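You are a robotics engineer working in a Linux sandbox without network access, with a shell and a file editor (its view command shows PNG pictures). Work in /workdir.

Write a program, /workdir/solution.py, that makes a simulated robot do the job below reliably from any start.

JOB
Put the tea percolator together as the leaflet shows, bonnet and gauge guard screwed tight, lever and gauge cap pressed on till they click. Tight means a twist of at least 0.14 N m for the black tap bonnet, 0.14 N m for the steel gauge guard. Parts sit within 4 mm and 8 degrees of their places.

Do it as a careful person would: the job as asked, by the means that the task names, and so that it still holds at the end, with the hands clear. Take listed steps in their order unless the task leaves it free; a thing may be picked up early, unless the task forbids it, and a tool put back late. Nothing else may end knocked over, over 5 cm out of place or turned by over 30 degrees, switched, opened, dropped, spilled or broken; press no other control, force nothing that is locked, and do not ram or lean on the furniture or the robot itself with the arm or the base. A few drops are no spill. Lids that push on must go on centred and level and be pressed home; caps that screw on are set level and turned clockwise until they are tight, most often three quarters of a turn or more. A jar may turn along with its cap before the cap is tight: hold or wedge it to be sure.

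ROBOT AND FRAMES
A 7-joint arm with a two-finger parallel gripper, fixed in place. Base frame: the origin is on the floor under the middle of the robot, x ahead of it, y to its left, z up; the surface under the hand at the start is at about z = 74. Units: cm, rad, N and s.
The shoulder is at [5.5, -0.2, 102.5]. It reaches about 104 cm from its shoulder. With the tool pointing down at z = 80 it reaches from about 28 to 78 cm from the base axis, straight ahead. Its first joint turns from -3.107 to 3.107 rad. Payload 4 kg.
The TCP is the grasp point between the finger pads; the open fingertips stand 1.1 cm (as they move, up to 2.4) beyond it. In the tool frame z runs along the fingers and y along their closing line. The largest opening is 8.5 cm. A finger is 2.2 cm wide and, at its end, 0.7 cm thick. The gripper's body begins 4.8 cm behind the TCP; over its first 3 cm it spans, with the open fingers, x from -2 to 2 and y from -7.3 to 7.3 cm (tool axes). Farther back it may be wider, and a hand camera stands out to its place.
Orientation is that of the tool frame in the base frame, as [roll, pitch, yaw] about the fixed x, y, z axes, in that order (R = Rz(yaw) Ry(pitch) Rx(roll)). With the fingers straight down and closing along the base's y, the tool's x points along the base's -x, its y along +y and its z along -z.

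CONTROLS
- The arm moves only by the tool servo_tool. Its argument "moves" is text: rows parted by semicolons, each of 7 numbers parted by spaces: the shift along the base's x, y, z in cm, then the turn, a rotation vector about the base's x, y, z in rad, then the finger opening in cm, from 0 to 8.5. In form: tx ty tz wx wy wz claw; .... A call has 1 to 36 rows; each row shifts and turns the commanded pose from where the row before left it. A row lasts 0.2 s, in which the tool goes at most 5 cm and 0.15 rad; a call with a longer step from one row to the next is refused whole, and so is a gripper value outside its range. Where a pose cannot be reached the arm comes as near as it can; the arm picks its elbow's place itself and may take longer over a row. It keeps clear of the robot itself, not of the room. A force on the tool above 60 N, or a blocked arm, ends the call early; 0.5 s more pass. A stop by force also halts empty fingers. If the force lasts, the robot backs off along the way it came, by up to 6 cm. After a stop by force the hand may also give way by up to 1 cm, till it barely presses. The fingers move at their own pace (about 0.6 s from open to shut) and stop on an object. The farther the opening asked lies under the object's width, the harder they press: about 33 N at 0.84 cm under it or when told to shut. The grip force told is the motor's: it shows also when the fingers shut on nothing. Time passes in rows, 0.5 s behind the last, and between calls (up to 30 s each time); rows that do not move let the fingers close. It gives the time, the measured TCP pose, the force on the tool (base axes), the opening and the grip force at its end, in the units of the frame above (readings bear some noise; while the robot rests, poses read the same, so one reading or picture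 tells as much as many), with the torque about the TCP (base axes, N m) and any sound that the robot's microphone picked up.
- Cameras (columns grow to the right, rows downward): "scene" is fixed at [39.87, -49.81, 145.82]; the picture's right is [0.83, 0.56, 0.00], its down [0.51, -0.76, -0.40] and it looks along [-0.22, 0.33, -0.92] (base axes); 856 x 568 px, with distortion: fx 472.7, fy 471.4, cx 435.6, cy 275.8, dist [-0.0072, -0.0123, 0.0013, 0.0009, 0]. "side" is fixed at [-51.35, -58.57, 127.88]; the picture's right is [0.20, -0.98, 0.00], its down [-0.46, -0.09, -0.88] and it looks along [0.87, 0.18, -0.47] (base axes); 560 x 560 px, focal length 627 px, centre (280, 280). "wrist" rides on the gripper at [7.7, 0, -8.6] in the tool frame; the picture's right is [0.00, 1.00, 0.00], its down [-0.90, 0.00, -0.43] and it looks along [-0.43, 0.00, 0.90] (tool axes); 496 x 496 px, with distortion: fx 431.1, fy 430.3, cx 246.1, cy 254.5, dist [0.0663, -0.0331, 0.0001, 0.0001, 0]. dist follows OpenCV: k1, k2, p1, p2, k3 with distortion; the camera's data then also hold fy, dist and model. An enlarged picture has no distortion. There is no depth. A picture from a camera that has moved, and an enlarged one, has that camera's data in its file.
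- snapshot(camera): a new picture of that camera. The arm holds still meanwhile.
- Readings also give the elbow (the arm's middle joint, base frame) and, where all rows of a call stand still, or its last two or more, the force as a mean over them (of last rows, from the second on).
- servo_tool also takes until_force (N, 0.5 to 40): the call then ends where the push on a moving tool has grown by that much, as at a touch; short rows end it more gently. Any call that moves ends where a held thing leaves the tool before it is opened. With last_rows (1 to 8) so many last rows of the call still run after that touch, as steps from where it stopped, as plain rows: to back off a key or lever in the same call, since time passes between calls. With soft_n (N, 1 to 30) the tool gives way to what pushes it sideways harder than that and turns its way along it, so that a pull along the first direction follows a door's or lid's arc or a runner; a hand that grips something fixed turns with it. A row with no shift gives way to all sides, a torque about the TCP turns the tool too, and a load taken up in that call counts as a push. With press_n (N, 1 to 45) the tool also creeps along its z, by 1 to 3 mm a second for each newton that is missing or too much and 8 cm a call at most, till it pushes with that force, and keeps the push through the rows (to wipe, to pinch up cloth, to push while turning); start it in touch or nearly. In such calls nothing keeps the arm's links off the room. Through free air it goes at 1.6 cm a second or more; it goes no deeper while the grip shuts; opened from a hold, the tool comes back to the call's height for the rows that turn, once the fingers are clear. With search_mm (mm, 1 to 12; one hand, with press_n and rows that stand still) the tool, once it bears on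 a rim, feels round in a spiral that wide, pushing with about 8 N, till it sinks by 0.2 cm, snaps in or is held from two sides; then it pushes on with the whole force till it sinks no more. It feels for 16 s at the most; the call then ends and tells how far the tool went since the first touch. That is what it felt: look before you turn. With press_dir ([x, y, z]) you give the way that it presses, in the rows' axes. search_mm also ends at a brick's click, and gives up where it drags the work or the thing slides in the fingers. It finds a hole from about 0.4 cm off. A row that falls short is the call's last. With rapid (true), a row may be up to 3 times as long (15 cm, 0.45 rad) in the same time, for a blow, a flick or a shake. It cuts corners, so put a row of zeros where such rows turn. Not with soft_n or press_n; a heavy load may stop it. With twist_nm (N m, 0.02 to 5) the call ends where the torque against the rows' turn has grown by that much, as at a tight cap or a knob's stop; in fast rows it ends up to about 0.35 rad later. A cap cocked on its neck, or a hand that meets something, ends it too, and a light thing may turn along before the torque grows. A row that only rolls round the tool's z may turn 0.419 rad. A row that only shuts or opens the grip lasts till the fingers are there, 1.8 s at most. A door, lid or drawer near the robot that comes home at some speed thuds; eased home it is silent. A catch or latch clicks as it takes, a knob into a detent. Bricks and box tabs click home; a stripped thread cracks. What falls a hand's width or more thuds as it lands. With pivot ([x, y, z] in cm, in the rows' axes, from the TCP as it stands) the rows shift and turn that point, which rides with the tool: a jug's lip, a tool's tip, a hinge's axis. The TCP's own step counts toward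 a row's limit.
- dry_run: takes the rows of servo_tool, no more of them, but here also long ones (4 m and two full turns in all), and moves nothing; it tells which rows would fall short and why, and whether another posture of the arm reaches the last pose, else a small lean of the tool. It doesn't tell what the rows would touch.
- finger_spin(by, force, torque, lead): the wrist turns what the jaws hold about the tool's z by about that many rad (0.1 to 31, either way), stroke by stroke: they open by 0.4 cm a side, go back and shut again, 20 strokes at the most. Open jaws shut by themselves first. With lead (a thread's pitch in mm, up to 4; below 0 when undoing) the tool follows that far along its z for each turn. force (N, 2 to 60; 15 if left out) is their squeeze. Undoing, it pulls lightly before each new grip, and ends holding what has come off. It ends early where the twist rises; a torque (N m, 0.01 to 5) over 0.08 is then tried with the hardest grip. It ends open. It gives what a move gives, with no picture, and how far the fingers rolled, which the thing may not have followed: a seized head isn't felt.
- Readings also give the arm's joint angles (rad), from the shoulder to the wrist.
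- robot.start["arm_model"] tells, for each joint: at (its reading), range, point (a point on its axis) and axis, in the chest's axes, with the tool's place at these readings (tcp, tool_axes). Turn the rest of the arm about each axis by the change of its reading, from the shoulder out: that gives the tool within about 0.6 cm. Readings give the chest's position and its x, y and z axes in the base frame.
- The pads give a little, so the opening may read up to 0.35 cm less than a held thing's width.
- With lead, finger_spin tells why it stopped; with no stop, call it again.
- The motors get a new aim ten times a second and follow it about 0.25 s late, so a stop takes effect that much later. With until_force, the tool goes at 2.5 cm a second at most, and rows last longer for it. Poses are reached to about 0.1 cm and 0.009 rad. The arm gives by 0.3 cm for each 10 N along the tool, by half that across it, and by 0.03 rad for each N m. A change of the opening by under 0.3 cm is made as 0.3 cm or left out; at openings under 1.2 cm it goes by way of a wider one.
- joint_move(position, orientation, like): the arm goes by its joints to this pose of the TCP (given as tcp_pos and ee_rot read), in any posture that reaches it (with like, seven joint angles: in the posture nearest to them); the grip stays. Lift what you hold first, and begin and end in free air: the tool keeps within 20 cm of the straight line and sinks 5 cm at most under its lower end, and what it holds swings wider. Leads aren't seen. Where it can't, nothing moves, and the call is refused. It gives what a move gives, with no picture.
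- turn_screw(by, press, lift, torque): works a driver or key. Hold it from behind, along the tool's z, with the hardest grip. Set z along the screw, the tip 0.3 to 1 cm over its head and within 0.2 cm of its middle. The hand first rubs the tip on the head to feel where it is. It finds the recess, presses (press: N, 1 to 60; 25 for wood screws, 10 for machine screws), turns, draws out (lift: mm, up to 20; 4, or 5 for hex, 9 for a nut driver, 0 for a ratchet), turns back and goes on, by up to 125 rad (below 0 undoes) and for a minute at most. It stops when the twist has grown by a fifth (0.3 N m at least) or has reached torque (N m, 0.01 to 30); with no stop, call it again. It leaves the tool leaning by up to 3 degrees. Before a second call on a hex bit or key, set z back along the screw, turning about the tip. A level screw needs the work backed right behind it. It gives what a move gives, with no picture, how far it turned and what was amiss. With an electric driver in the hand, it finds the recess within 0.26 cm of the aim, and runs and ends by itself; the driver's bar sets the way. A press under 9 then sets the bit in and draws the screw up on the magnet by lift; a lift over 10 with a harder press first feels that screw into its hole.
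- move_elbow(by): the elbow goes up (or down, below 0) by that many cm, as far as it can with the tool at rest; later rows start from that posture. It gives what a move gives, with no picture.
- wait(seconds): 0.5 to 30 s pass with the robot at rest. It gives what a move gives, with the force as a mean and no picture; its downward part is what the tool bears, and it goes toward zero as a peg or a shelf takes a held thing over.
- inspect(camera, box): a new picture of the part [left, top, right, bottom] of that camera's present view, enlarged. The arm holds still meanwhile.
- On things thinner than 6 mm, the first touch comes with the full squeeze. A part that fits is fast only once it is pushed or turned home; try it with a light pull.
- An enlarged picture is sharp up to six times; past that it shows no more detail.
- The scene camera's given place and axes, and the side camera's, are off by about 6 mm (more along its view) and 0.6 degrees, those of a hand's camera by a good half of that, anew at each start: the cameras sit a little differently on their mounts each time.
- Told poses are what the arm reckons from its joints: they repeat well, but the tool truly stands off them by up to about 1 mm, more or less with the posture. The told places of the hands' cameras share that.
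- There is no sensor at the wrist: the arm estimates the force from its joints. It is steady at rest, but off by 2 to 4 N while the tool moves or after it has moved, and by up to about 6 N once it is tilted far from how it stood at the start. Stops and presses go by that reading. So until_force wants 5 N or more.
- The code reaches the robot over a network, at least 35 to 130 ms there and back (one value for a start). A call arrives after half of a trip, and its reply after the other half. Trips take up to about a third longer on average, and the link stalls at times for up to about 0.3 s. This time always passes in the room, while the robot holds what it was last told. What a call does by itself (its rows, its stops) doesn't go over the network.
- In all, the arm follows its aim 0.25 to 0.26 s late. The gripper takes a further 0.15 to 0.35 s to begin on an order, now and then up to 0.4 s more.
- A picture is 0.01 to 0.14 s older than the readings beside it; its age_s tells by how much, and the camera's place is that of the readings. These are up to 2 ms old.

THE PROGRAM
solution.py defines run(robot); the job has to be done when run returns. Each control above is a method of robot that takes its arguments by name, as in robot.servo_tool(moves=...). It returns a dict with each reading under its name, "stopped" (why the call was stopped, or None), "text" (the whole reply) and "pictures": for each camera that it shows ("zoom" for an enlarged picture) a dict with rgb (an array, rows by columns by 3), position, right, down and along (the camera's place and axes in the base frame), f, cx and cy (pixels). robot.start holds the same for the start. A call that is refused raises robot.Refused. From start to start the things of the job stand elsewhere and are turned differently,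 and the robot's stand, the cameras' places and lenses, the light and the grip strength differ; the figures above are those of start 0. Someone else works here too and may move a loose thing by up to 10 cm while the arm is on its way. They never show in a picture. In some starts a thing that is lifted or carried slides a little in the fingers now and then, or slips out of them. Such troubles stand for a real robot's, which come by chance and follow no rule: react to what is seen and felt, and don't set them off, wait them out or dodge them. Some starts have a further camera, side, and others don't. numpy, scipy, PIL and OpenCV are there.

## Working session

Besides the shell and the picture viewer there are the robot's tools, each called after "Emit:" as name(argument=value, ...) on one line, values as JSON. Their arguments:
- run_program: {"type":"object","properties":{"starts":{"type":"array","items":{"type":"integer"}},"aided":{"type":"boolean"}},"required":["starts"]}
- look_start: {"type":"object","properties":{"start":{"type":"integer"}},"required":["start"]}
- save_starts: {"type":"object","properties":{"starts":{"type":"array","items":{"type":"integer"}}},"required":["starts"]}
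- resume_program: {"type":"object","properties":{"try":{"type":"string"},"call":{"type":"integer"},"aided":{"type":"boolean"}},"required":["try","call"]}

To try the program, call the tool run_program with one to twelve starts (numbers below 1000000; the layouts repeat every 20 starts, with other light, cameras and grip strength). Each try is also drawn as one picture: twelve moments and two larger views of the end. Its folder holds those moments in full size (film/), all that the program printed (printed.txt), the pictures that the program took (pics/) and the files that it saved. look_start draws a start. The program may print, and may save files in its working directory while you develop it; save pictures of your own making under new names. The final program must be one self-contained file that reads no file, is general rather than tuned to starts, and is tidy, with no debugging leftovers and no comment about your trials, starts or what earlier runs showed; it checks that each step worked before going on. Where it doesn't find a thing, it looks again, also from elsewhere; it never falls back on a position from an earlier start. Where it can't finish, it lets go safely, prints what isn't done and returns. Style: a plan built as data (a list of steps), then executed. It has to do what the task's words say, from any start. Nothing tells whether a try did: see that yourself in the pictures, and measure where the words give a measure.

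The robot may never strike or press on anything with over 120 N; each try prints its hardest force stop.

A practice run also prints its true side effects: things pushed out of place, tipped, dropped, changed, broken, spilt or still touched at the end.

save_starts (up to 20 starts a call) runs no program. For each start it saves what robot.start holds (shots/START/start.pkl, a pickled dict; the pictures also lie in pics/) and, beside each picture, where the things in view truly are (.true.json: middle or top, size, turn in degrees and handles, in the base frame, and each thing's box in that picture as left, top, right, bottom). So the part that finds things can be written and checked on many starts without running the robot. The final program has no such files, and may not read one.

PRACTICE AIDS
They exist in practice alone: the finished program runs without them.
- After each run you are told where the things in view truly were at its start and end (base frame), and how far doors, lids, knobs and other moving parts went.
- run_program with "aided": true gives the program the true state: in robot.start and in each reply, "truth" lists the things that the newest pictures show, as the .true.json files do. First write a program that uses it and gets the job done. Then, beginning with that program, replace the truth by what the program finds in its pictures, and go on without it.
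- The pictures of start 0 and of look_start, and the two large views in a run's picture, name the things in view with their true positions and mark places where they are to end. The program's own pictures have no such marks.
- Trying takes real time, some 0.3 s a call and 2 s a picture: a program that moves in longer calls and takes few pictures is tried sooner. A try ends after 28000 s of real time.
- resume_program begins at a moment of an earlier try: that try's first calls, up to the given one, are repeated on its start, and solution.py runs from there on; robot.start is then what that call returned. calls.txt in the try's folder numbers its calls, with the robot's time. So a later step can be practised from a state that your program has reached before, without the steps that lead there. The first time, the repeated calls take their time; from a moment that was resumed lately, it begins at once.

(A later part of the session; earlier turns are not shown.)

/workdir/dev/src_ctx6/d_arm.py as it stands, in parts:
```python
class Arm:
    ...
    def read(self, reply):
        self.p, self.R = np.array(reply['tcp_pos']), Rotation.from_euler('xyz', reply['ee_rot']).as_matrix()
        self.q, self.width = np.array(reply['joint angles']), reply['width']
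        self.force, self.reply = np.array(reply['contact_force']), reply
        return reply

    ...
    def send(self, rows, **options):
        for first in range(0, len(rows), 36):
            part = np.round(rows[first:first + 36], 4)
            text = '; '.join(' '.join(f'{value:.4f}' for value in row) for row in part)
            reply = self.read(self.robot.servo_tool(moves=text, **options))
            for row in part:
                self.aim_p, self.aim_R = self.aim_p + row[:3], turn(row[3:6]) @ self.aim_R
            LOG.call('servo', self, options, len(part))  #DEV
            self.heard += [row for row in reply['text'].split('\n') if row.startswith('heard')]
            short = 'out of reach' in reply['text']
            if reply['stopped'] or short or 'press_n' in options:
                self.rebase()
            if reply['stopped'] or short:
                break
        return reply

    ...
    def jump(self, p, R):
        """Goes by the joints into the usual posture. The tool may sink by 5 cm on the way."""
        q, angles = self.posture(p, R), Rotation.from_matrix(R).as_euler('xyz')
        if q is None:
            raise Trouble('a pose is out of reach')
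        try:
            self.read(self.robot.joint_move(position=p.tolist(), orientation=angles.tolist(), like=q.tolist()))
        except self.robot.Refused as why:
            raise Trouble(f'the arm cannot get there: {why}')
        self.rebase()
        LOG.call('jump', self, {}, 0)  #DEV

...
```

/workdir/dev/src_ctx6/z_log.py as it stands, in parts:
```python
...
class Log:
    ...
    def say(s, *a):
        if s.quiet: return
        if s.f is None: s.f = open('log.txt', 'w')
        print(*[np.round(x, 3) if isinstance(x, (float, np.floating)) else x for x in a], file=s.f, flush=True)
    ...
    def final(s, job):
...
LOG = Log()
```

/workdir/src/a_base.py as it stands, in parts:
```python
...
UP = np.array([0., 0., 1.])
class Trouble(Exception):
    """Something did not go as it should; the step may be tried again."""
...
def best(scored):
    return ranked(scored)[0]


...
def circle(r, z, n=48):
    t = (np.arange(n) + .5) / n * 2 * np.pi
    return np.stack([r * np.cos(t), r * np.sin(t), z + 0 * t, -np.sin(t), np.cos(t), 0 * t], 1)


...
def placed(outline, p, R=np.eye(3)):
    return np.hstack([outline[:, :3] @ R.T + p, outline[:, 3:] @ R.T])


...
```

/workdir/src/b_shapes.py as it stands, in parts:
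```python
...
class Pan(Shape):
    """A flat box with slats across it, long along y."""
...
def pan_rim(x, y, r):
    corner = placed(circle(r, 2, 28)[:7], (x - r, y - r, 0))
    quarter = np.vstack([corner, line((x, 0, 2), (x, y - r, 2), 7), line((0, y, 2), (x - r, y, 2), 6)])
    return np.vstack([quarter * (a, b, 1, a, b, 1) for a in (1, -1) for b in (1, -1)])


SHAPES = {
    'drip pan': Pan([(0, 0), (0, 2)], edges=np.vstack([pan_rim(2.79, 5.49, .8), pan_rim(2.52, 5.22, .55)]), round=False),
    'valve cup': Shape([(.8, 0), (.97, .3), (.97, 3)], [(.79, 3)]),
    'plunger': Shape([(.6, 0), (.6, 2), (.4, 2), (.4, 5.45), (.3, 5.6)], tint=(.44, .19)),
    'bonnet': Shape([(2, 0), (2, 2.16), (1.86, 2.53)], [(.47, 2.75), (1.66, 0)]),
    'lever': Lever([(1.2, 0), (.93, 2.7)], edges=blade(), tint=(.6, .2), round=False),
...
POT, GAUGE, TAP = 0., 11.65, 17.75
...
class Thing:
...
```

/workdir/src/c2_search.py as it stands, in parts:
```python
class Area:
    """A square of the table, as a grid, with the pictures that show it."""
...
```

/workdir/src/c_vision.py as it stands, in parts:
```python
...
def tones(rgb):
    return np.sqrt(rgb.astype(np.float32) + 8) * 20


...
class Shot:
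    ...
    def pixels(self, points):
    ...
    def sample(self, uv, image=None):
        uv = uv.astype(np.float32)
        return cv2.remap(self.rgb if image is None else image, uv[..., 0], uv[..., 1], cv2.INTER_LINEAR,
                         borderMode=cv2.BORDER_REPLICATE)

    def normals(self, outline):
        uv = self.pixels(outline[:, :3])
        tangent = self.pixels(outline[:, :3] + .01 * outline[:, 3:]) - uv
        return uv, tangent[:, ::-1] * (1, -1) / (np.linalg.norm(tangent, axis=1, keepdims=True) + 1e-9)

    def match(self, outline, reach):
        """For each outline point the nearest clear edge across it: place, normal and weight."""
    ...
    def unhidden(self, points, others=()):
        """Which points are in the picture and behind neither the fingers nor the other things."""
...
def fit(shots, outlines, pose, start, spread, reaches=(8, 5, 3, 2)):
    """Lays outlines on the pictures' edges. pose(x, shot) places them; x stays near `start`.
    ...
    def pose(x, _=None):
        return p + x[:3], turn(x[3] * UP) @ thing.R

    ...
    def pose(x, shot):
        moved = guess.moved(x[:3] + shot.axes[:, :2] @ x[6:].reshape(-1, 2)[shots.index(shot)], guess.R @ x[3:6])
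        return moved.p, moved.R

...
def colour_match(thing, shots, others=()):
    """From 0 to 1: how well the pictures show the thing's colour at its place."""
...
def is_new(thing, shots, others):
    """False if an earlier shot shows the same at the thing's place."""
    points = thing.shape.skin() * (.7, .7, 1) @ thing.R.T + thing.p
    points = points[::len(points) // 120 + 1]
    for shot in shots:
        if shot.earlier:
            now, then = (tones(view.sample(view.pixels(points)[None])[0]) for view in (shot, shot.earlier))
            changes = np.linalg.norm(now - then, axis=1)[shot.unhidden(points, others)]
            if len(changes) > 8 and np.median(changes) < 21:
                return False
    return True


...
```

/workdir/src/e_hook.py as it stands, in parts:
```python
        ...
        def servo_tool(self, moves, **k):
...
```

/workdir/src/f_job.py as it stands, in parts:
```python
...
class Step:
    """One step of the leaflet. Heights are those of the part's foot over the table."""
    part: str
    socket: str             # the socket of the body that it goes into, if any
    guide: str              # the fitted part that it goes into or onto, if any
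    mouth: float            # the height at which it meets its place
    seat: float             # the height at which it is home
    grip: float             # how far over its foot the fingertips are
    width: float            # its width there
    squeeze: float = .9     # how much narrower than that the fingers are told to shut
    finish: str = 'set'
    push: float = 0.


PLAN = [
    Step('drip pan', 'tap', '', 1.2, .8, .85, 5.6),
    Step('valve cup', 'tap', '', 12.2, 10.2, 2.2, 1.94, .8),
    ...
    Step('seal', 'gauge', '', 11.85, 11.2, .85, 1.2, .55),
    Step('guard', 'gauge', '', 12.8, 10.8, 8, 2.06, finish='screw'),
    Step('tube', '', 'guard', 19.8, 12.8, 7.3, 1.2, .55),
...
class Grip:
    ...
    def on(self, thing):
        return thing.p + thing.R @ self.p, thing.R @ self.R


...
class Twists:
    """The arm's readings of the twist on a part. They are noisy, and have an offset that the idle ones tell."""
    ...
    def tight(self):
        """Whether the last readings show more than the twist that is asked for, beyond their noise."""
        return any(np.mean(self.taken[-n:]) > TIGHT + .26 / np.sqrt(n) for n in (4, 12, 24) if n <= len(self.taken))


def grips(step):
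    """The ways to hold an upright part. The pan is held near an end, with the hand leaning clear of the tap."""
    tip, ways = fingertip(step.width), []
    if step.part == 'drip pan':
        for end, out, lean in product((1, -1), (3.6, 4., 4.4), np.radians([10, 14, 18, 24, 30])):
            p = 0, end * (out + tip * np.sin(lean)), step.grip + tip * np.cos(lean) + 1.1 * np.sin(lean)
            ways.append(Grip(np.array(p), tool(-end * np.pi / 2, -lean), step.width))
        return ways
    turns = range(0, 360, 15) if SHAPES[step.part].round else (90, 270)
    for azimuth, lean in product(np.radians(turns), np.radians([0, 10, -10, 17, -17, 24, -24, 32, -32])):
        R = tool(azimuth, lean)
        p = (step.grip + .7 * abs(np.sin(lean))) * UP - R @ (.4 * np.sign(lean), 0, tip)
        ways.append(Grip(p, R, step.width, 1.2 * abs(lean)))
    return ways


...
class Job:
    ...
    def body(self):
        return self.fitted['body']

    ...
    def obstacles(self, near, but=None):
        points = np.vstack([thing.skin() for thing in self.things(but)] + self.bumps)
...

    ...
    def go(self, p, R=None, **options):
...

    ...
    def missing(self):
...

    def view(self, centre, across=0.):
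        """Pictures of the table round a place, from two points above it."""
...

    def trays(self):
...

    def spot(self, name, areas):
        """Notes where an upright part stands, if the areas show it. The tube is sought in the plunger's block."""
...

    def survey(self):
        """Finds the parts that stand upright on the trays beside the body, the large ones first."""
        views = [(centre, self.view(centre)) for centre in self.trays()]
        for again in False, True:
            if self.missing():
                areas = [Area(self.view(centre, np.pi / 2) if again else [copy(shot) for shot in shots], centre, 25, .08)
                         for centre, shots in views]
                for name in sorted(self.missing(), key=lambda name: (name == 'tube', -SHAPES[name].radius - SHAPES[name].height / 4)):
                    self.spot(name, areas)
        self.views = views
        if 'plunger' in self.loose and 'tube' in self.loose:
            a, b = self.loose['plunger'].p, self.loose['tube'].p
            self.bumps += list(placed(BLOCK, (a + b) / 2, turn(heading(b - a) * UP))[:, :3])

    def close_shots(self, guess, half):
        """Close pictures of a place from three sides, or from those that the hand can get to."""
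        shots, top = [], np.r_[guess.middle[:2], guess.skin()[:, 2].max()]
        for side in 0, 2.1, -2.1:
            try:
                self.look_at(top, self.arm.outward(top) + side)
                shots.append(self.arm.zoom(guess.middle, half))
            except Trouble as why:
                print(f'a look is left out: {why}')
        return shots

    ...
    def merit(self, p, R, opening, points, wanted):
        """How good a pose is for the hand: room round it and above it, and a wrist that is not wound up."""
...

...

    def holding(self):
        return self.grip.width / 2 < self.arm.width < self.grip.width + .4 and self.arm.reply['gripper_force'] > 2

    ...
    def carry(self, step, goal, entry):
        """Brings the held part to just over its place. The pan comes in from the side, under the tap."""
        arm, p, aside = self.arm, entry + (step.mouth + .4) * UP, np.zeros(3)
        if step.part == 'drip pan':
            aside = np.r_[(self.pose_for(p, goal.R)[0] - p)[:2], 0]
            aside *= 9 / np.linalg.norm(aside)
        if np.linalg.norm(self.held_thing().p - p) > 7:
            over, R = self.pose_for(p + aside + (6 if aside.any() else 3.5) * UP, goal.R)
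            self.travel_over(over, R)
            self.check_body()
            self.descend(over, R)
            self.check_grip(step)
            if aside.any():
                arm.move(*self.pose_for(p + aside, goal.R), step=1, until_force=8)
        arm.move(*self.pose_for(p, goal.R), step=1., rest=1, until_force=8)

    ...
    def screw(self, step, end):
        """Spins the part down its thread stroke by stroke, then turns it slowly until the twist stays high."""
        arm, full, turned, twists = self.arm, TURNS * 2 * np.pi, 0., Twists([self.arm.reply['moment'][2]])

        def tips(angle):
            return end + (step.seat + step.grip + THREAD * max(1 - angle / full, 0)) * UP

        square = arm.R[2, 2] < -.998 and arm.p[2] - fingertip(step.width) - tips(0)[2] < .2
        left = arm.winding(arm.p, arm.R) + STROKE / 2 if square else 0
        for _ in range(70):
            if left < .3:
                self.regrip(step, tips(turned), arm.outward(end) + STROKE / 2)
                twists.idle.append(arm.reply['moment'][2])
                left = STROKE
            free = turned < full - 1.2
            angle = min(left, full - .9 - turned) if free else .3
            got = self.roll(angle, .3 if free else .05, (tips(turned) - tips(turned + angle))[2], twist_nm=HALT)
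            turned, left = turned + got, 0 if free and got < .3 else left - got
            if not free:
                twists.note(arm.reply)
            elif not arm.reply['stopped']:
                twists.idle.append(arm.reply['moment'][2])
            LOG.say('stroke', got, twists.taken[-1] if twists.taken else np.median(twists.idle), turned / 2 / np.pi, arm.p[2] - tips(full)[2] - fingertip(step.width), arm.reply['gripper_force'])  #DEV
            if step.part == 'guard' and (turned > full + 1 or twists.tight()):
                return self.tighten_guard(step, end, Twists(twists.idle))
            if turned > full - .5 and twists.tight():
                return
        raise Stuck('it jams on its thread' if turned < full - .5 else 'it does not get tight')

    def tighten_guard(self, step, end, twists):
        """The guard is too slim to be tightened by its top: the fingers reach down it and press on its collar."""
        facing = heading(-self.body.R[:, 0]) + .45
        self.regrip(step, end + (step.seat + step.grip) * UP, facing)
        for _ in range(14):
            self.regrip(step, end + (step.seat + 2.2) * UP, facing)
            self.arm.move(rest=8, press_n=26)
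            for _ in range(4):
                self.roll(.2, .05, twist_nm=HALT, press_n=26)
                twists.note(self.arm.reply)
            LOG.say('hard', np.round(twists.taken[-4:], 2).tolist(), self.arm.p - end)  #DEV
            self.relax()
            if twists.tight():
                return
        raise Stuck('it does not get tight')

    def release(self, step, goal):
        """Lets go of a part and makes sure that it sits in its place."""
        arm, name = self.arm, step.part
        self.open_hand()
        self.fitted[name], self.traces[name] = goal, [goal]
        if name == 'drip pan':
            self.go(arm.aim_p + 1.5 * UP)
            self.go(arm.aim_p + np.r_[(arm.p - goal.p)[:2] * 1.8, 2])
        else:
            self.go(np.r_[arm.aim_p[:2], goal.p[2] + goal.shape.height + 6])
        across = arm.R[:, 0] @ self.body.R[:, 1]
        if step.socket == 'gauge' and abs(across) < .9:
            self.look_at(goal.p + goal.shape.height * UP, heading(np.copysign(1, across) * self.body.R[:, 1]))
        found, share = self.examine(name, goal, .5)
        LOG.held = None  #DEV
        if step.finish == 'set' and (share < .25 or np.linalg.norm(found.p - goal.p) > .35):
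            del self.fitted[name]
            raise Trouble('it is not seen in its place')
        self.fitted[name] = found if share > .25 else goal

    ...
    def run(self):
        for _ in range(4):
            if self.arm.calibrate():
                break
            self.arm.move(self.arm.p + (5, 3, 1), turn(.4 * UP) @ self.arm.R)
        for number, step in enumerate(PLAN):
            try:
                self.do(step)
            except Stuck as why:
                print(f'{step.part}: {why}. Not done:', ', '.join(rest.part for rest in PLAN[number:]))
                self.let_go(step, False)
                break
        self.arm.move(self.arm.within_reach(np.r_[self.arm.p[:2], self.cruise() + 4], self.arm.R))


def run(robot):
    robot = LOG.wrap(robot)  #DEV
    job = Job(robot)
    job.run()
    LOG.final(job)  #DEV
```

```bash
cd /workdir; cat > final.sh <<'E'
#!/bin/bash
cd /workdir/src; cat a_base.py b_shapes.py c_vision.py c2_search.py d_arm.py f_job.py | grep -v '#DEV$' | python3 -c "
import sys,re
s=sys.stdin.read().rstrip()+'\n'
s=re.sub(r'\n{4,}','\n\n\n',s)
s=re.sub(r'(?<!\n)\n\n(?=(class |def |@dataclass))','\n\n\n',s)
print(s,end='')" > ${1:-../solution.py}; python3 -m py_compile ${1:-../solution.py}
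E
chmod +x final.sh; ./final.sh /workdir/dev/fin.py; wc -l dev/fin.py; awk 'length>120 {print FNR": "$0}' dev/fin.py; python3 -m pyflakes dev/fin.py 2>&1 | head; python3 -m pycodestyle --version; python3 - <<'E'
import ast,re
s=open('/workdir/dev/fin.py').read()
for n in ast.walk(ast.parse(s)):
    if isinstance(n,(ast.FunctionDef,ast.ClassDef)) and len(re.findall(r'\b'+n.name+r'\b',s))<2: print('unused',n.name)
for m in set(re.findall(r'\b[A-Z]{3,}\b',s)):
    if len(re.findall(r'\b'+m+r'\b',s))<2: print('once',m)
E
```

```text
1629 dev/fin.py
182:     'drip pan': Pan([(0, 0), (0, 2)], edges=np.vstack([pan_rim(2.79, 5.49, .8), pan_rim(2.52, 5.22, .55)]), round=False),
265:     sockets = [placed(circle(r, z, 24), (x, 0, 0)) for x, r, z in ((TAP, 1.6, 12.2), (TAP, 1.19, 12.2), (GAUGE, 1, 11.85))]
442:         views = [(shot, edges, *shot.match(placed(edges, *pose(x, shot)), reach)) for shot, edges in views if len(edges)]
525:     aside, outline = fit([shot], edges, pose, np.zeros(4), (.02, .15, .02, .002), (6,))[0][1], edges(np.array([0, 0, .3, 0]))
531:     x, share = fit([shot], edges, pose, (0, aside, slides[j], tips[i]), (.03, .05, .2, .02 if lopsided else 1e-4), (5, 3, 2))
540:     colours = np.vstack([shot.sample(shot.pixels(points)[None])[0][shot.unhidden(points, others)] for shot in shots]) + 4.
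641:             found.append((share * colour_match(thing, self.shots, others), Thing(shape, np.r_[thing.p[:2], z], thing.R)))
771:         n = int(max((way + np.linalg.norm(self.base + end - start)) / 4.5, (abs(spin) + np.linalg.norm(tilt)) / .145)) + 1
847:         x, share = fit(shots, edges, pose, [*offsets[scores.argmax()], 0, 0, 0], (.3, .3, .3, .006, .006, .006), (6, 4, 3, 2))
1170:                 areas = [Area(self.view(centre, np.pi / 2) if again else [copy(shot) for shot in shots], centre, 25, .08)
1172:                 for name in sorted(self.missing(), key=lambda name: (name == 'tube', -SHAPES[name].radius - SHAPES[name].height / 4)):
1191:         """Looks closely at where a part may be, `turned` in any way or else as guessed. Gives its pose, if it is there."""
1203:         _, score, thing = best([(score - doubt * (thing.tilt > .6), score, thing) for score, thing in found] + [(0, 0, None)])
1273:         takings = [(self.merit(*grip.on(thing), grip.opening, here, 1.2) - grip.cost, grip, goals) for grip, goals in ways]
1380:         free = [p for p in self.bench if not any(np.hypot(*(self.obstacles(p, name) - p).T[:2]) < thing.shape.radius + 1)]
python3.13: No module named pyflakes
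python3.13: No module named pycodestyle
```

```bash
cd /workdir/src; python3 - <<'E'
def sub(f, a, b):
    s=open(f).read(); assert s.count(a)==1,(f,a,s.count(a)); open(f,'w').write(s.replace(a,b))
f='b_shapes.py'
sub(f,'''    'drip pan': Pan([(0, 0), (0, 2)], edges=np.vstack([pan_rim(2.79, 5.49, .8), pan_rim(2.52, 5.22, .55)]), round=False),
''','''    'drip pan': Pan([(0, 0), (0, 2)], edges=np.vstack([pan_rim(2.79, 5.49, .8), pan_rim(2.52, 5.22, .55)]),
                    round=False),
''')
sub(f,'''    sockets = [placed(circle(r, z, 24), (x, 0, 0)) for x, r, z in ((TAP, 1.6, 12.2), (TAP, 1.19, 12.2), (GAUGE, 1, 11.85))]
''','''    sockets = [placed(circle(r, z, 24), (x, 0, 0))
               for x, r, z in ((TAP, 1.6, 12.2), (TAP, 1.19, 12.2), (GAUGE, 1, 11.85))]
''')
f='c_vision.py'
sub(f,'''        views = [(shot, edges, *shot.match(placed(edges, *pose(x, shot)), reach)) for shot, edges in views if len(edges)]
''','''        views = [(shot, edges, *shot.match(placed(edges, *pose(x, shot)), reach))
                 for shot, edges in views if len(edges)]
''')
sub(f,'''    aside, outline = fit([shot], edges, pose, np.zeros(4), (.02, .15, .02, .002), (6,))[0][1], edges(np.array([0, 0, .3, 0]))
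''','''    aside = fit([shot], edges, pose, np.zeros(4), (.02, .15, .02, .002), (6,))[0][1]
    outline = edges(np.array([0, 0, .3, 0]))
''')
sub(f,'''    x, share = fit([shot], edges, pose, (0, aside, slides[j], tips[i]), (.03, .05, .2, .02 if lopsided else 1e-4), (5, 3, 2))
''','''    spread = .03, .05, .2, .02 if lopsided else 1e-4
    x, share = fit([shot], edges, pose, (0, aside, slides[j], tips[i]), spread, (5, 3, 2))
''')
sub(f,'''    colours = np.vstack([shot.sample(shot.pixels(points)[None])[0][shot.unhidden(points, others)] for shot in shots]) + 4.
''','''    colours = np.vstack([shot.colours(points)[shot.unhidden(points, others)] for shot in shots]) + 4.
''')
sub(f,'''            now, then = (tones(view.sample(view.pixels(points)[None])[0]) for view in (shot, shot.earlier))
''','''            now, then = tones(shot.colours(points)), tones(shot.earlier.colours(points))
''')
sub(f,'''    def normals(self, outline):''','''    def colours(self, points):
        return self.sample(self.pixels(points)[None])[0]

    def normals(self, outline):''')
sub('c2_search.py','''            found.append((share * colour_match(thing, self.shots, others), Thing(shape, np.r_[thing.p[:2], z], thing.R)))
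''','''            score = share * colour_match(thing, self.shots, others)
            found.append((score, Thing(shape, np.r_[thing.p[:2], z], thing.R)))
''')
f='d_arm.py'
sub(f,'''        n = int(max((way + np.linalg.norm(self.base + end - start)) / 4.5, (abs(spin) + np.linalg.norm(tilt)) / .145)) + 1
''','''        way += np.linalg.norm(self.base + end - start)
        n = int(max(way / 4.5, (abs(spin) + np.linalg.norm(tilt)) / .145)) + 1
''')
sub(f,'''        x, share = fit(shots, edges, pose, [*offsets[scores.argmax()], 0, 0, 0], (.3, .3, .3, .006, .006, .006), (6, 4, 3, 2))
        LOG.say('calib', x, share, scores.max())  #DEV
''','''        start, spread = [*offsets[scores.argmax()], 0, 0, 0], (.3, .3, .3, .006, .006, .006)
        x, _ = fit(shots, edges, pose, start, spread, (6, 4, 3, 2))
        LOG.say('calib', x, _, scores.max())  #DEV
''')
sub(f,'''        try:
            self.read(self.robot.joint_move(position=p.tolist(), orientation=angles.tolist(), like=q.tolist()))
        except self.robot.Refused as why:
            raise Trouble(f'the arm cannot get there: {why}')
''','''        try:
            self.read(self.robot.joint_move(position=p.tolist(), orientation=angles.tolist(), like=q.tolist()))
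        except self.robot.Refused as why:
            raise Trouble(f'the arm cannot get there: {why}') from why
''')
sub(f,'''            reply = self.read(self.robot.servo_tool(moves=text, **options))
''','''            try:
                reply = self.read(self.robot.servo_tool(moves=text, **options))
            except self.robot.Refused as why:
                raise Trouble(f'a move is refused: {why}') from why
''')
f='f_job.py'
sub(f,'''    push: float = 0.
''','''    push: float = 0.        # the force with which it is pressed home
    collar: float = 0.      # for a part too slim to be tightened by its top: the height of its collar
    sideways: bool = False  # whether it comes in from the side, under the tap
''')
sub(f,"    finish: str = 'set'\n","    finish: str = 'set'     # 'set', 'screw' or 'click'\n")
sub(f,"Step('drip pan', 'tap', '', 1.2, .8, .85, 5.6),","Step('drip pan', 'tap', '', 1.2, .8, .85, 5.6, sideways=True),")
sub(f,"8, 2.06, finish='screw'),","8, 2.06, finish='screw', collar=2.2),")
sub(f,'''    if step.part == 'drip pan':
        for end, out''','''    if step.sideways:
        for end, out''')
sub(f,'''        if step.part == 'drip pan':
            aside =''','''        if step.sideways:
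            aside =''')
sub(f,'''(6 if aside.any() else 3.5)''','''(6 if step.sideways else 3.5)''')
sub(f,'''            if aside.any():
''','''            if step.sideways:
''')
sub(f,'''        if name == 'drip pan':
            self.go(arm.aim_p + 1.5''','''        if step.sideways:
            self.go(arm.aim_p + 1.5''')
sub(f,'''            if step.part == 'guard' and (turned > full + 1 or twists.tight()):
                return self.tighten_guard(step, end, Twists(twists.idle))
''','''            if step.collar and (turned > full + 1 or twists.tight()):
                return self.tighten_by_collar(step, end, Twists(twists.idle))
''')
sub(f,'''    def tighten_guard(self, step, end, twists):
        """The guard is too slim to be tightened by its top: the fingers reach down it and press on its collar."""''','''    def tighten_by_collar(self, step, end, twists):
        """Reaches down a slim part and presses on its collar while turning it."""''')
sub(f,"(step.seat + 2.2) * UP","(step.seat + step.collar) * UP")
sub(f,'''        for again in False, True:
            if self.missing():
                areas = [Area(self.view(centre, np.pi / 2) if again else [copy(shot) for shot in shots], centre, 25, .08)
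                         for centre, shots in views]
                for name in sorted(self.missing(), key=lambda name: (name == 'tube', -SHAPES[name].radius - SHAPES[name].height / 4)):
                    self.spot(name, areas)
''','''        self.spot_all([Area([copy(shot) for shot in shots], centre, 25, .08) for centre, shots in views])
        if self.missing():
            self.spot_all([Area(self.view(centre, np.pi / 2), centre, 25, .08) for centre in self.trays()])
''')
sub(f,'''    def survey(self):
        """Finds the parts that stand upright on the trays beside the body, the large ones first."""''','''    def spot_all(self, areas):
        """The large parts first, since they hide the small ones; the tube last."""
        sizes = {name: SHAPES[name].radius + SHAPES[name].height / 4 for name in self.missing()}
        for name in sorted(sizes, key=lambda name: (name == 'tube', -sizes[name])):
            self.spot(name, areas)

    def survey(self):
        """Finds the parts that stand upright on the trays beside the body."""''')
sub(f,'''"""Looks closely at where a part may be, `turned` in any way or else as guessed. Gives its pose, if it is there."""''','''"""Looks closely for a part, `turned` in any way or else as guessed. Gives its pose, if it is there."""''')
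sub(f,'''        _, score, thing = best([(score - doubt * (thing.tilt > .6), score, thing) for score, thing in found] + [(0, 0, None)])
''','''        weighed = [(score - doubt * (thing.tilt > .6), score, thing) for score, thing in found]
        _, score, thing = best(weighed + [(0., 0., None)])
''')
sub(f,'''        takings = [(self.merit(*grip.on(thing), grip.opening, here, 1.2) - grip.cost, grip, goals) for grip, goals in ways]
''','''        takings = [(self.merit(*grip.on(thing), grip.opening, here, 1.2) - grip.cost, grip, goals)
                   for grip, goals in ways]
''')
sub(f,'''        free = [p for p in self.bench if not any(np.hypot(*(self.obstacles(p, name) - p).T[:2]) < thing.shape.radius + 1)]
''','''        free = [p for p in self.bench if all(np.hypot(*(self.obstacles(p, name) - p).T[:2]) > thing.shape.radius + 1)]
''')
sub(f,'''            except Trouble as why:
                print(f'{step.part}: {why}; trying again')''','''            except (Trouble, ValueError, cv2.error) as why:
                print(f'{step.part}: {why}; trying again')''')
sub(f,'''            except Stuck as why:
                print(f'{step.part}: {why}. Not done:\'''','''            except (Stuck, Trouble) as why:
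                print(f'{step.part}: {why}. Not done:\'''')
sub(f,'''    job = Job(robot)
    job.run()
    LOG.final(job)  #DEV
''','''    job = Job(robot)  #DEV
    job.run()  #DEV
    return LOG.final(job)  #DEV
    Job(robot).run()
''')
sub(f,"RESERVED" if 0 else "    def holding(self):","    def holding(self):")
E
cd ..; ./final.sh /workdir/dev/fin.py; awk 'length>120 {print FNR": "$0}' dev/fin.py; ./build.sh f_job.py; tail -5 dev/fin.py
```

```text
        self.arm.move(self.arm.within_reach(np.r_[self.arm.p[:2], self.cruise() + 4], self.arm.R))


def run(robot):
    Job(robot).run()
```

Emit:
run_program(starts=[86,85,103,124,127,129,134,135,136,137], aided=true)

```text
start 86: the program ran to its end; ended at 1072 s after 538 calls; force stops 0; side effects: none; picture: runs/040_start86/film.png
truly, at the start (base frame, cm): tea percolator middle [39.5, -1.0, 85.2], turned -90.0 degrees; white valve cup middle [54.5, -19.0, 75.9], turned -90.0 degrees; brass plunger middle [29.5, -20.0, 77.2], turned -90.0 degrees; orange gauge seal middle [54.2, -39.3, 75.2], turned -90.0 degrees; clear gauge tube middle [29.5, -26.0, 78.7], turned -90.0 degrees; steel riser stem middle [29.8, -37.0, 80.8], turned -90.0 degrees; steel tea basket middle [52.8, 33.4, 76.4], turned -90.0 degrees; steel basket cover middle [54.1, 21.1, 75.7], turned -150.0 degrees; percolator lid middle [35.3, 26.2, 76.8], turned -90.0 degrees; grey drip pan middle [44.0, -23.5, 75.4], turned -90.0 degrees; black tap bonnet middle [54.0, -26.5, 75.8], turned -90.0 degrees; red tap lever middle [54.2, -33.0, 77.5], turned -90.0 degrees; steel gauge guard middle [37.5, -32.5, 78.9], turned -90.0 degrees; blue gauge cap middle [37.5, -39.2, 75.9], turned -90.0 degrees; teal parts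 tray middle [42.3, 26.3, 74.7], turned -90.0 degrees
truly, at the end (base frame, cm): tea percolator middle [39.4, -1.0, 85.2], turned -90.0 degrees; white valve cup middle [28.5, -1.0, 85.7], turned -76.0 degrees; brass plunger middle [28.5, -1.0, 87.8], turned -59.0 degrees; orange gauge seal middle [34.6, -1.0, 86.0], turned -60.0 degrees; clear gauge tube middle [34.6, -1.1, 91.1], turned -44.0 degrees; steel riser stem middle [46.3, -1.0, 88.4], turned -30.0 degrees; steel tea basket middle [46.3, -1.0, 91.5], turned -113.0 degrees; percolator lid middle [46.3, -0.9, 98.1], turned -120.0 degrees; grey drip pan middle [28.6, -1.1, 75.8], turned -90.0 degrees; black tap bonnet middle [28.5, -1.1, 86.6], turned -90.0 degrees; red tap lever middle [28.5, -1.1, 91.1], turned -89.0 degrees; steel gauge guard middle [34.6, -1.1, 89.3], turned -44.0 degrees; blue gauge cap middle [34.6, -1.1, 94.5], turned -45.0 degrees
drip pan: it is not where it was; trying again
real 663 calls 538

start 85: the program ran to its end; ended at 832 s after 475 calls; force stops 0; side effects: none; picture: runs/040_start85/film.png
truly, at the start (base frame, cm): tea percolator middle [39.5, -1.0, 85.2], turned -90.0 degrees; white valve cup middle [54.9, -18.9, 75.9], turned -90.0 degrees; brass plunger middle [29.9, -19.8, 77.2], turned -90.0 degrees; orange gauge seal middle [54.5, -39.2, 75.2], turned -90.0 degrees; clear gauge tube middle [29.9, -25.8, 78.7], turned -90.0 degrees; steel riser stem middle [30.2, -36.8, 80.8], turned -90.0 degrees; steel tea basket middle [53.0, 33.9, 76.4], turned -90.0 degrees; steel basket cover middle [53.8, 21.4, 75.7], turned -143.0 degrees; percolator lid middle [35.5, 26.9, 76.8], turned -90.0 degrees; grey drip pan middle [44.4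, -23.3, 75.4], turned -90.0 degrees; black tap bonnet middle [54.4, -26.4, 75.8], turned -90.0 degrees; red tap lever middle [54.6, -32.9, 77.5], turned -90.0 degrees; steel gauge guard middle [37.9, -32.3, 78.9], turned -90.0 degrees; blue gauge cap middle [37.8, -39.0, 75.9], turned -90.0 degrees; teal parts tray middle [42.4, -28.8, 75.1], turned -90.0 degrees
truly, at the end (base frame, cm): tea percolator middle [39.4, -0.8, 85.2], turned -91.0 degrees; white valve cup middle [28.5, -0.6, 85.7], turned -77.0 degrees; brass plunger middle [28.5, -0.6, 87.8], turned -62.0 degrees; orange gauge seal middle [34.6, -0.8, 86.0], turned -60.0 degrees; clear gauge tube middle [34.4, -0.7, 91.1], turned -45.0 degrees; steel riser stem middle [46.2, -0.8, 88.4], turned -45.0 degrees; steel tea basket middle [46.2, -0.7, 91.5], turned -119.0 degrees; percolator lid middle [46.2, -0.9, 98.1], turned -135.0 degrees; grey drip pan middle [28.5, -0.5, 75.8], turned -91.0 degrees; black tap bonnet middle [28.4, -0.6, 86.6], turned -90.0 degrees; red tap lever middle [28.4, -0.6, 91.1], turned -90.0 degrees; steel gauge guard middle [34.5, -0.8, 89.3], turned -44.0 degrees; blue gauge cap middle [34.5, -0.8, 94.5], turned -46.0 degrees
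SLID lever [-0.03  0.    0.26] [ 0.05 -0.05  0.07] 0 # 213
SLID stem [-0.04  0.02  1.67] [ 0.11 -0.06  1.47] 1 # 392
SLID basket [-0.1  -0.    0.24] [-0.06 -0.05 -0.01] 0 # 416
real 588 calls 475

start 103: the program ran to its end; ended at 849 s after 497 calls; force stops 0; side effects: none; picture: runs/040_start103/film.png
truly, at the start (base frame, cm): tea percolator middle [30.7, -39.2, 85.2], turned -135.0 degrees; white valve cup middle [28.7, -62.6, 75.9], turned -135.0 degrees; brass plunger middle [10.3, -45.6, 77.2], turned -135.0 degrees; orange gauge seal middle [14.1, -76.7, 75.2], turned -135.0 degrees; clear gauge tube middle [6.0, -49.8, 78.7], turned -135.0 degrees; steel riser stem middle [-1.5, -57.8, 80.8], turned -135.0 degrees; steel tea basket middle [67.5, -23.5, 76.4], turned -124.0 degrees; steel basket cover middle [54.0, -36.2, 75.7], turned 25.0 degrees; percolator lid middle [47.4, -16.2, 76.8], turned -135.0 degrees; grey drip pan middle [18.1, -58.3, 75.4], turned -135.0 degrees; black tap bonnet middle [23.0, -67.5, 75.8], turned -135.0 degrees; red tap lever middle [18.6, -72.3, 77.5], turned -135.0 degrees; steel gauge guard middle [7.1, -60.1, 78.9], turned -135.0 degrees; blue gauge cap middle [2.4, -64.8, 75.9], turned -135.0 degrees; teal parts tray middle [12.8, -60.8, 75.1], turned -135.0 degrees
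truly, at the end (base frame, cm): tea percolator middle [30.7, -39.2, 85.2], turned -135.0 degrees; white valve cup middle [23.0, -31.4, 85.7], turned -135.0 degrees; brass plunger middle [22.9, -31.4, 87.8], turned -105.0 degrees; orange gauge seal middle [27.3, -35.8, 86.0], turned -135.0 degrees; clear gauge tube middle [27.3, -35.8, 91.1], turned -135.0 degrees; steel riser stem middle [35.6, -43.9, 88.4], turned -105.0 degrees; steel tea basket middle [35.7, -43.9, 91.5], turned -139.0 degrees; percolator lid middle [35.7, -44.0, 98.1], turned -150.0 degrees; grey drip pan middle [23.1, -31.4, 75.8], turned -135.0 degrees; black tap bonnet middle [23.0, -31.4, 86.6], turned -120.0 degrees; red tap lever middle [23.0, -31.4, 91.1], turned -134.0 degrees; steel gauge guard middle [27.3, -35.7, 89.3], turned -104.0 degrees; blue gauge cap middle [27.3, -35.7, 94.5], turned -105.0 degrees
SLID stem [0.04 0.   0.32] [0.09 0.03 0.29] 0 # 416
SLID cover [0.01 0.   0.83] [-0.01 -0.03  0.76] 1 # 465
real 575 calls 497

start 124: the program ran to its end; ended at 1746 s after 952 calls; force stops 0; side effects: none; picture: runs/040_start124/film.png
truly, at the start (base frame, cm): tea percolator middle [34.4, -42.7, 85.2], turned -133.0 degrees; white valve cup middle [32.2, -66.1, 75.9], turned -135.0 degrees; brass plunger middle [13.8, -49.1, 77.2], turned -135.0 degrees; orange gauge seal middle [17.6, -80.2, 75.2], turned -135.0 degrees; clear gauge tube middle [9.6, -53.4, 78.7], turned -135.0 degrees; steel riser stem middle [2.0, -61.4, 80.8], turned -135.0 degrees; steel tea basket middle [70.7, -22.4, 76.4], turned 85.0 degrees; steel basket cover middle [61.9, -35.5, 75.7], turned -129.0 degrees; percolator lid middle [52.7, -19.0, 76.8], turned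 -129.0 degrees; grey drip pan middle [21.6, -61.9, 75.4], turned -135.0 degrees; black tap bonnet middle [26.5, -71.1, 75.8], turned -135.0 degrees; red tap lever middle [22.1, -75.8, 77.5], turned -135.0 degrees; steel gauge guard middle [10.6, -63.6, 78.9], turned -135.0 degrees; blue gauge cap middle [5.9, -68.4, 75.9], turned -135.0 degrees; teal parts tray middle [58.2, -23.4, 74.7], turned -129.0 degrees
truly, at the end (base frame, cm): tea percolator middle [34.4, -42.6, 85.2], turned -134.0 degrees; white valve cup middle [26.5, -35.0, 85.7], turned -129.0 degrees; brass plunger middle [26.6, -35.0, 87.8], turned -129.0 degrees; orange gauge seal middle [31.0, -39.3, 86.0], turned -105.0 degrees; clear gauge tube middle [30.9, -39.3, 91.1], turned -135.0 degrees; steel riser stem middle [39.4, -47.4, 88.4], turned -105.0 degrees; steel tea basket middle [39.4, -47.3, 91.5], turned 69.0 degrees; steel basket cover middle [39.5, -47.3, 94.2], turned -144.0 degrees; percolator lid middle [39.4, -47.4, 98.1], turned -144.0 degrees; grey drip pan middle [26.6, -35.1, 75.8], turned -134.0 degrees; black tap bonnet middle [26.5, -35.0, 86.6], turned -121.0 degrees; red tap lever middle [26.5, -35.0, 91.1], turned -133.0 degrees; steel gauge guard middle [30.9, -39.3, 89.3], turned -118.0 degrees; blue gauge cap middle [30.9, -39.3, 94.5], turned -105.0 degrees
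SLID lever [ 0.16 -0.   -0.27] [0.12 0.07 0.09] 0 # 216
lever: it does not go in; trying again
SLID lever [ 0.19  0.   -0.29] [0.17 0.   0.06] 0 # 310
lever: it does not go in; trying again
SLID lever [ 0.19 -0.   -0.3 ] [ 0.1  -0.01 -0.01] 1 # 407
lever: it does not go in; trying again
SLID lever [ 0.19  0.   -0.31] [ 0.09 -0.05  0.01] 0 # 499
lever: it does not go in; trying again
SLID lever [ 0.2  -0.   -0.25] [ 0.13 -0.03  0.06] 0 # 591
lever: it does not go in; trying again
real 940 calls 952

start 127: the program ran to its end; ended at 786 s after 480 calls; force stops 0; side effects: none; picture: runs/040_start127/film.png
truly, at the start (base frame, cm): tea percolator middle [29.0, -37.7, 85.2], turned -138.0 degrees; white valve cup middle [25.1, -59.0, 75.9], turned -135.0 degrees; brass plunger middle [6.7, -42.1, 77.2], turned -135.0 degrees; orange gauge seal middle [10.5, -73.2, 75.2], turned -135.0 degrees; clear gauge tube middle [2.5, -46.3, 78.7], turned -135.0 degrees; steel riser stem middle [-5.1, -54.3, 80.8], turned -135.0 degrees; steel tea basket middle [62.2, -19.1, 76.4], turned -134.0 degrees; steel basket cover middle [52.4, -29.1, 75.7], turned -134.0 degrees; percolator lid middle [44.8, -11.9, 76.8], turned -134.0 degrees; grey drip pan middle [14.5, -54.8, 75.4], turned -135.0 degrees; black tap bonnet middle [19.4, -64.0, 75.8], turned -135.0 degrees; red tap lever middle [15.0, -68.7, 77.5], turned -135.0 degrees; steel gauge guard middle [3.5, -56.6, 78.9], turned -135.0 degrees; blue gauge cap middle [-1.2, -61.3, 75.9], turned -135.0 degrees; teal parts tray middle [49.8, -16.8, 74.7], turned -134.0 degrees
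truly, at the end (base frame, cm): tea percolator middle [29.0, -37.6, 85.2], turned -139.0 degrees; white valve cup middle [21.8, -29.4, 85.7], turned -120.0 degrees; brass plunger middle [21.8, -29.4, 87.8], turned -105.0 degrees; orange gauge seal middle [25.8, -34.0, 86.0], turned -135.0 degrees; clear gauge tube middle [25.8, -33.9, 91.1], turned -105.0 degrees; steel riser stem middle [33.4, -42.7, 88.4], turned -105.0 degrees; steel tea basket middle [33.4, -42.6, 91.5], turned -171.0 degrees; steel basket cover middle [33.5, -42.7, 94.2], turned -165.0 degrees; percolator lid middle [33.6, -42.7, 98.1], turned -179.0 degrees; grey drip pan middle [21.7, -29.4, 75.8], turned -138.0 degrees; black tap bonnet middle [21.8, -29.4, 86.6], turned -149.0 degrees; red tap lever middle [21.8, -29.4, 91.1], turned -138.0 degrees; steel gauge guard middle [25.8, -34.0, 89.3], turned -104.0 degrees; blue gauge cap middle [25.8, -34.0, 94.5], turned -105.0 degrees
real 550 calls 480

start 129: the program ran to its end; ended at 798 s after 478 calls; force stops 0; side effects: none; picture: runs/040_start129/film.png
truly, at the start (base frame, cm): tea percolator middle [30.7, -32.1, 85.2], turned -135.0 degrees; white valve cup middle [28.8, -55.2, 75.9], turned -132.0 degrees; brass plunger middle [9.4, -39.3, 77.2], turned -132.0 degrees; orange gauge seal middle [15.1, -70.2, 75.2], turned -132.0 degrees; clear gauge tube middle [5.4, -43.8, 78.7], turned -132.0 degrees; steel riser stem middle [-1.7, -52.3, 80.8], turned -132.0 degrees; steel tea basket middle [68.1, -13.0, 76.4], turned -84.0 degrees; steel basket cover middle [57.1, -25.4, 75.7], turned -135.0 degrees; percolator lid middle [49.8, -8.0, 76.8], turned -135.0 degrees; grey drip pan middle [17.9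, -51.6, 75.4], turned -132.0 degrees; black tap bonnet middle [23.4, -60.5, 75.8], turned -132.0 degrees; red tap lever middle [19.3, -65.5, 77.5], turned -132.0 degrees; steel gauge guard middle [7.1, -54.0, 78.9], turned -132.0 degrees; blue gauge cap middle [2.7, -59.0, 75.9], turned -132.0 degrees; teal parts tray middle [54.7, -13.0, 74.7], turned -135.0 degrees
truly, at the end (base frame, cm): tea percolator middle [30.7, -32.1, 85.2], turned -135.0 degrees; white valve cup middle [23.1, -24.3, 85.7], turned -131.0 degrees; brass plunger middle [23.1, -24.4, 87.8], turned -116.0 degrees; orange gauge seal middle [27.3, -28.6, 86.0], turned -131.0 degrees; clear gauge tube middle [27.3, -28.6, 91.1], turned -101.0 degrees; steel riser stem middle [35.5, -37.0, 88.4], turned -101.0 degrees; steel tea basket middle [35.5, -36.9, 91.5], turned -114.0 degrees; steel basket cover middle [35.5, -37.0, 94.2], turned -150.0 degrees; percolator lid middle [35.7, -36.9, 98.1], turned -166.0 degrees; grey drip pan middle [23.1, -24.2, 75.8], turned -135.0 degrees; black tap bonnet middle [23.0, -24.3, 86.6], turned -145.0 degrees; red tap lever middle [23.0, -24.3, 91.1], turned -134.0 degrees; steel gauge guard middle [27.3, -28.6, 89.3], turned -101.0 degrees; blue gauge cap middle [27.3, -28.6, 94.5], turned -102.0 degrees
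real 564 calls 478

start 134: the program ran to its end; ended at 970 s after 536 calls; force stops 0; side effects: none; picture: runs/040_start134/film.png
truly, at the start (base frame, cm): tea percolator middle [42.7, -0.7, 85.2], turned -89.0 degrees; white valve cup middle [54.5, -19.0, 75.9], turned -90.0 degrees; brass plunger middle [29.5, -20.0, 77.2], turned -90.0 degrees; orange gauge seal middle [54.2, -39.3, 75.2], turned -90.0 degrees; clear gauge tube middle [29.5, -26.0, 78.7], turned -90.0 degrees; steel riser stem middle [29.8, -37.0, 80.8], turned -90.0 degrees; steel tea basket middle [52.5, 34.4, 76.4], turned -88.0 degrees; steel basket cover middle [54.3, 19.7, 75.7], turned -149.0 degrees; percolator lid middle [35.2, 26.8, 76.8], turned -88.0 degrees; grey drip pan middle [44.0, -23.5, 75.4], turned -90.0 degrees; black tap bonnet middle [54.0, -26.5, 75.8], turned -90.0 degrees; red tap lever middle [54.2, -33.0, 77.5], turned -90.0 degrees; steel gauge guard middle [37.5, -32.5, 78.9], turned -90.0 degrees; blue gauge cap middle [37.5, -39.2, 75.9], turned -90.0 degrees; teal parts tray middle [42.2, 27.1, 74.7], turned -88.0 degrees
truly, at the end (base frame, cm): tea percolator middle [42.7, -0.7, 85.2], turned -90.0 degrees; white valve cup middle [31.8, -0.8, 85.7], turned -74.0 degrees; brass plunger middle [31.8, -0.8, 87.8], turned -59.0 degrees; orange gauge seal middle [37.9, -0.7, 86.0], turned -75.0 degrees; clear gauge tube middle [37.8, -0.8, 91.1], turned -45.0 degrees; steel riser stem middle [49.5, -0.6, 88.4], turned -30.0 degrees; steel tea basket middle [49.6, -0.6, 91.5], turned -116.0 degrees; percolator lid middle [49.7, -0.7, 98.1], turned -133.0 degrees; grey drip pan middle [31.8, -0.8, 75.8], turned -90.0 degrees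; black tap bonnet middle [31.8, -0.8, 86.6], turned -75.0 degrees; red tap lever middle [31.8, -0.8, 91.1], turned -89.0 degrees; steel gauge guard middle [37.9, -0.8, 89.3], turned -44.0 degrees; blue gauge cap middle [37.9, -0.8, 94.5], turned -45.0 degrees
basket: the fingers meet something; trying again
real 646 calls 536

start 135: the program ran to its end; ended at 943 s after 538 calls; force stops 0; side effects: none; picture: runs/040_start135/film.png
truly, at the start (base frame, cm): tea percolator middle [30.7, -32.1, 85.2], turned -135.0 degrees; white valve cup middle [28.2, -56.2, 75.9], turned -137.0 degrees; brass plunger middle [10.3, -38.7, 77.2], turned -137.0 degrees; orange gauge seal middle [13.3, -70.0, 75.2], turned -137.0 degrees; clear gauge tube middle [6.0, -42.9, 78.7], turned -137.0 degrees; steel riser stem middle [-1.8, -50.6, 80.8], turned -137.0 degrees; steel tea basket middle [65.5, -13.2, 76.4], turned 160.0 degrees; steel basket cover middle [55.9, -26.1, 75.7], turned -132.0 degrees; percolator lid middle [47.6, -9.1, 76.8], turned -132.0 degrees; grey drip pan middle [17.7, -51.7, 75.4], turned -137.0 degrees; black tap bonnet middle [22.4, -61.0, 75.8], turned -137.0 degrees; red tap lever middle [17.9, -65.6, 77.5], turned -137.0 degrees; steel gauge guard middle [6.7, -53.1, 78.9], turned -137.0 degrees; blue gauge cap middle [1.9, -57.8, 75.9], turned -137.0 degrees; teal parts tray middle [52.8, -13.8, 74.7], turned -132.0 degrees
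truly, at the end (base frame, cm): tea percolator middle [30.7, -32.1, 85.2], turned -135.0 degrees; white valve cup middle [23.0, -24.3, 85.7], turned -136.0 degrees; brass plunger middle [23.0, -24.3, 87.8], turned -122.0 degrees; orange gauge seal middle [27.3, -28.7, 86.0], turned -122.0 degrees; clear gauge tube middle [27.4, -28.7, 91.1], turned -106.0 degrees; steel riser stem middle [35.6, -36.8, 88.4], turned -108.0 degrees; steel tea basket middle [35.5, -36.8, 91.5], turned 128.0 degrees; percolator lid middle [35.6, -37.0, 98.1], turned -162.0 degrees; grey drip pan middle [23.0, -24.3, 75.8], turned -136.0 degrees; black tap bonnet middle [22.9, -24.3, 86.6], turned -121.0 degrees; red tap lever middle [22.9, -24.3, 91.1], turned -134.0 degrees; steel gauge guard middle [27.3, -28.6, 89.3], turned -105.0 degrees; blue gauge cap middle [27.3, -28.6, 94.5], turned -106.0 degrees
cover: it is not where it was; trying again
real 630 calls 538

start 136: the program ran to its end; ended at 788 s after 471 calls; force stops 0; side effects: none; picture: runs/040_start136/film.png
truly, at the start (base frame, cm): tea percolator middle [38.6, -33.6, 85.2], turned -136.0 degrees; white valve cup middle [35.7, -55.5, 75.9], turned -135.0 degrees; brass plunger middle [17.3, -38.5, 77.2], turned -135.0 degrees; orange gauge seal middle [21.2, -69.6, 75.2], turned -135.0 degrees; clear gauge tube middle [13.1, -42.8, 78.7], turned -135.0 degrees; steel riser stem middle [5.5, -50.8, 80.8], turned -135.0 degrees; steel tea basket middle [73.0, -16.1, 76.4], turned -139.0 degrees; steel basket cover middle [62.4, -25.4, 75.7], turned -139.0 degrees; percolator lid middle [56.1, -7.6, 76.8], turned -139.0 degrees; grey drip pan middle [25.1, -51.3, 75.4], turned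 -135.0 degrees; black tap bonnet middle [30.1, -60.4, 75.8], turned -135.0 degrees; red tap lever middle [25.6, -65.2, 77.5], turned -135.0 degrees; steel gauge guard middle [14.2, -53.0, 78.9], turned -135.0 degrees; blue gauge cap middle [9.4, -57.8, 75.9], turned -135.0 degrees; teal parts tray middle [60.8, -12.9, 74.7], turned -139.0 degrees
truly, at the end (base frame, cm): tea percolator middle [38.6, -33.6, 85.2], turned -136.0 degrees; white valve cup middle [31.0, -25.8, 85.7], turned -119.0 degrees; brass plunger middle [31.0, -25.8, 87.8], turned -106.0 degrees; orange gauge seal middle [35.2, -30.1, 86.0], turned -135.0 degrees; clear gauge tube middle [35.3, -30.1, 91.1], turned -105.0 degrees; steel riser stem middle [43.3, -38.5, 88.4], turned -90.0 degrees; steel tea basket middle [43.3, -38.5, 91.5], turned -168.0 degrees; steel basket cover middle [43.3, -38.5, 94.2], turned -154.0 degrees; percolator lid middle [43.3, -38.6, 98.1], turned -169.0 degrees; grey drip pan middle [30.9, -25.8, 75.8], turned -136.0 degrees; black tap bonnet middle [30.9, -25.8, 86.6], turned -150.0 degrees; red tap lever middle [30.9, -25.8, 91.1], turned -136.0 degrees; steel gauge guard middle [35.2, -30.1, 89.3], turned -104.0 degrees; blue gauge cap middle [35.2, -30.1, 94.5], turned -105.0 degrees
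real 544 calls 471

start 137: the program ran to its end; ended at 815 s after 486 calls; force stops 0; side effects: none; picture: runs/040_start137/film.png
truly, at the start (base frame, cm): tea percolator middle [39.5, -6.0, 85.2], turned -90.0 degrees; white valve cup middle [54.5, -24.0, 75.9], turned -90.0 degrees; brass plunger middle [29.5, -25.0, 77.2], turned -90.0 degrees; orange gauge seal middle [54.2, -44.3, 75.2], turned -90.0 degrees; clear gauge tube middle [29.5, -31.0, 78.7], turned -90.0 degrees; steel riser stem middle [29.8, -42.0, 80.8], turned -90.0 degrees; steel tea basket middle [50.1, 33.5, 76.4], turned -45.0 degrees; steel basket cover middle [53.9, 18.2, 75.7], turned -84.0 degrees; percolator lid middle [35.7, 23.1, 76.8], turned -84.0 degrees; grey drip pan middle [44.0, -28.5, 75.4], turned -90.0 degrees; black tap bonnet middle [54.0, -31.5, 75.8], turned -90.0 degrees; red tap lever middle [54.2, -38.0, 77.5], turned -90.0 degrees; steel gauge guard middle [37.5, -37.5, 78.9], turned -90.0 degrees; blue gauge cap middle [37.5, -44.2, 75.9], turned -90.0 degrees; teal parts tray middle [42.0, -34.0, 75.1], turned -90.0 degrees
truly, at the end (base frame, cm): tea percolator middle [39.4, -6.0, 85.2], turned -90.0 degrees; white valve cup middle [28.4, -6.0, 85.7], turned -90.0 degrees; brass plunger middle [28.4, -6.0, 87.8], turned -60.0 degrees; orange gauge seal middle [34.5, -6.0, 86.0], turned -60.0 degrees; clear gauge tube middle [34.4, -6.1, 91.1], turned -75.0 degrees; steel riser stem middle [46.2, -6.0, 88.4], turned -45.0 degrees; steel tea basket middle [46.2, -6.0, 91.5], turned -69.0 degrees; steel basket cover middle [46.2, -5.9, 94.2], turned -99.0 degrees; percolator lid middle [46.3, -6.0, 98.1], turned -113.0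 degrees; grey drip pan middle [28.5, -6.0, 75.8], turned -90.0 degrees; black tap bonnet middle [28.4, -6.0, 86.6], turned -75.0 degrees; red tap lever middle [28.4, -6.0, 91.1], turned -90.0 degrees; steel gauge guard middle [34.5, -6.0, 89.3], turned -59.0 degrees; blue gauge cap middle [34.5, -6.0, 94.5], turned -60.0 degrees
real 583 calls 486
```

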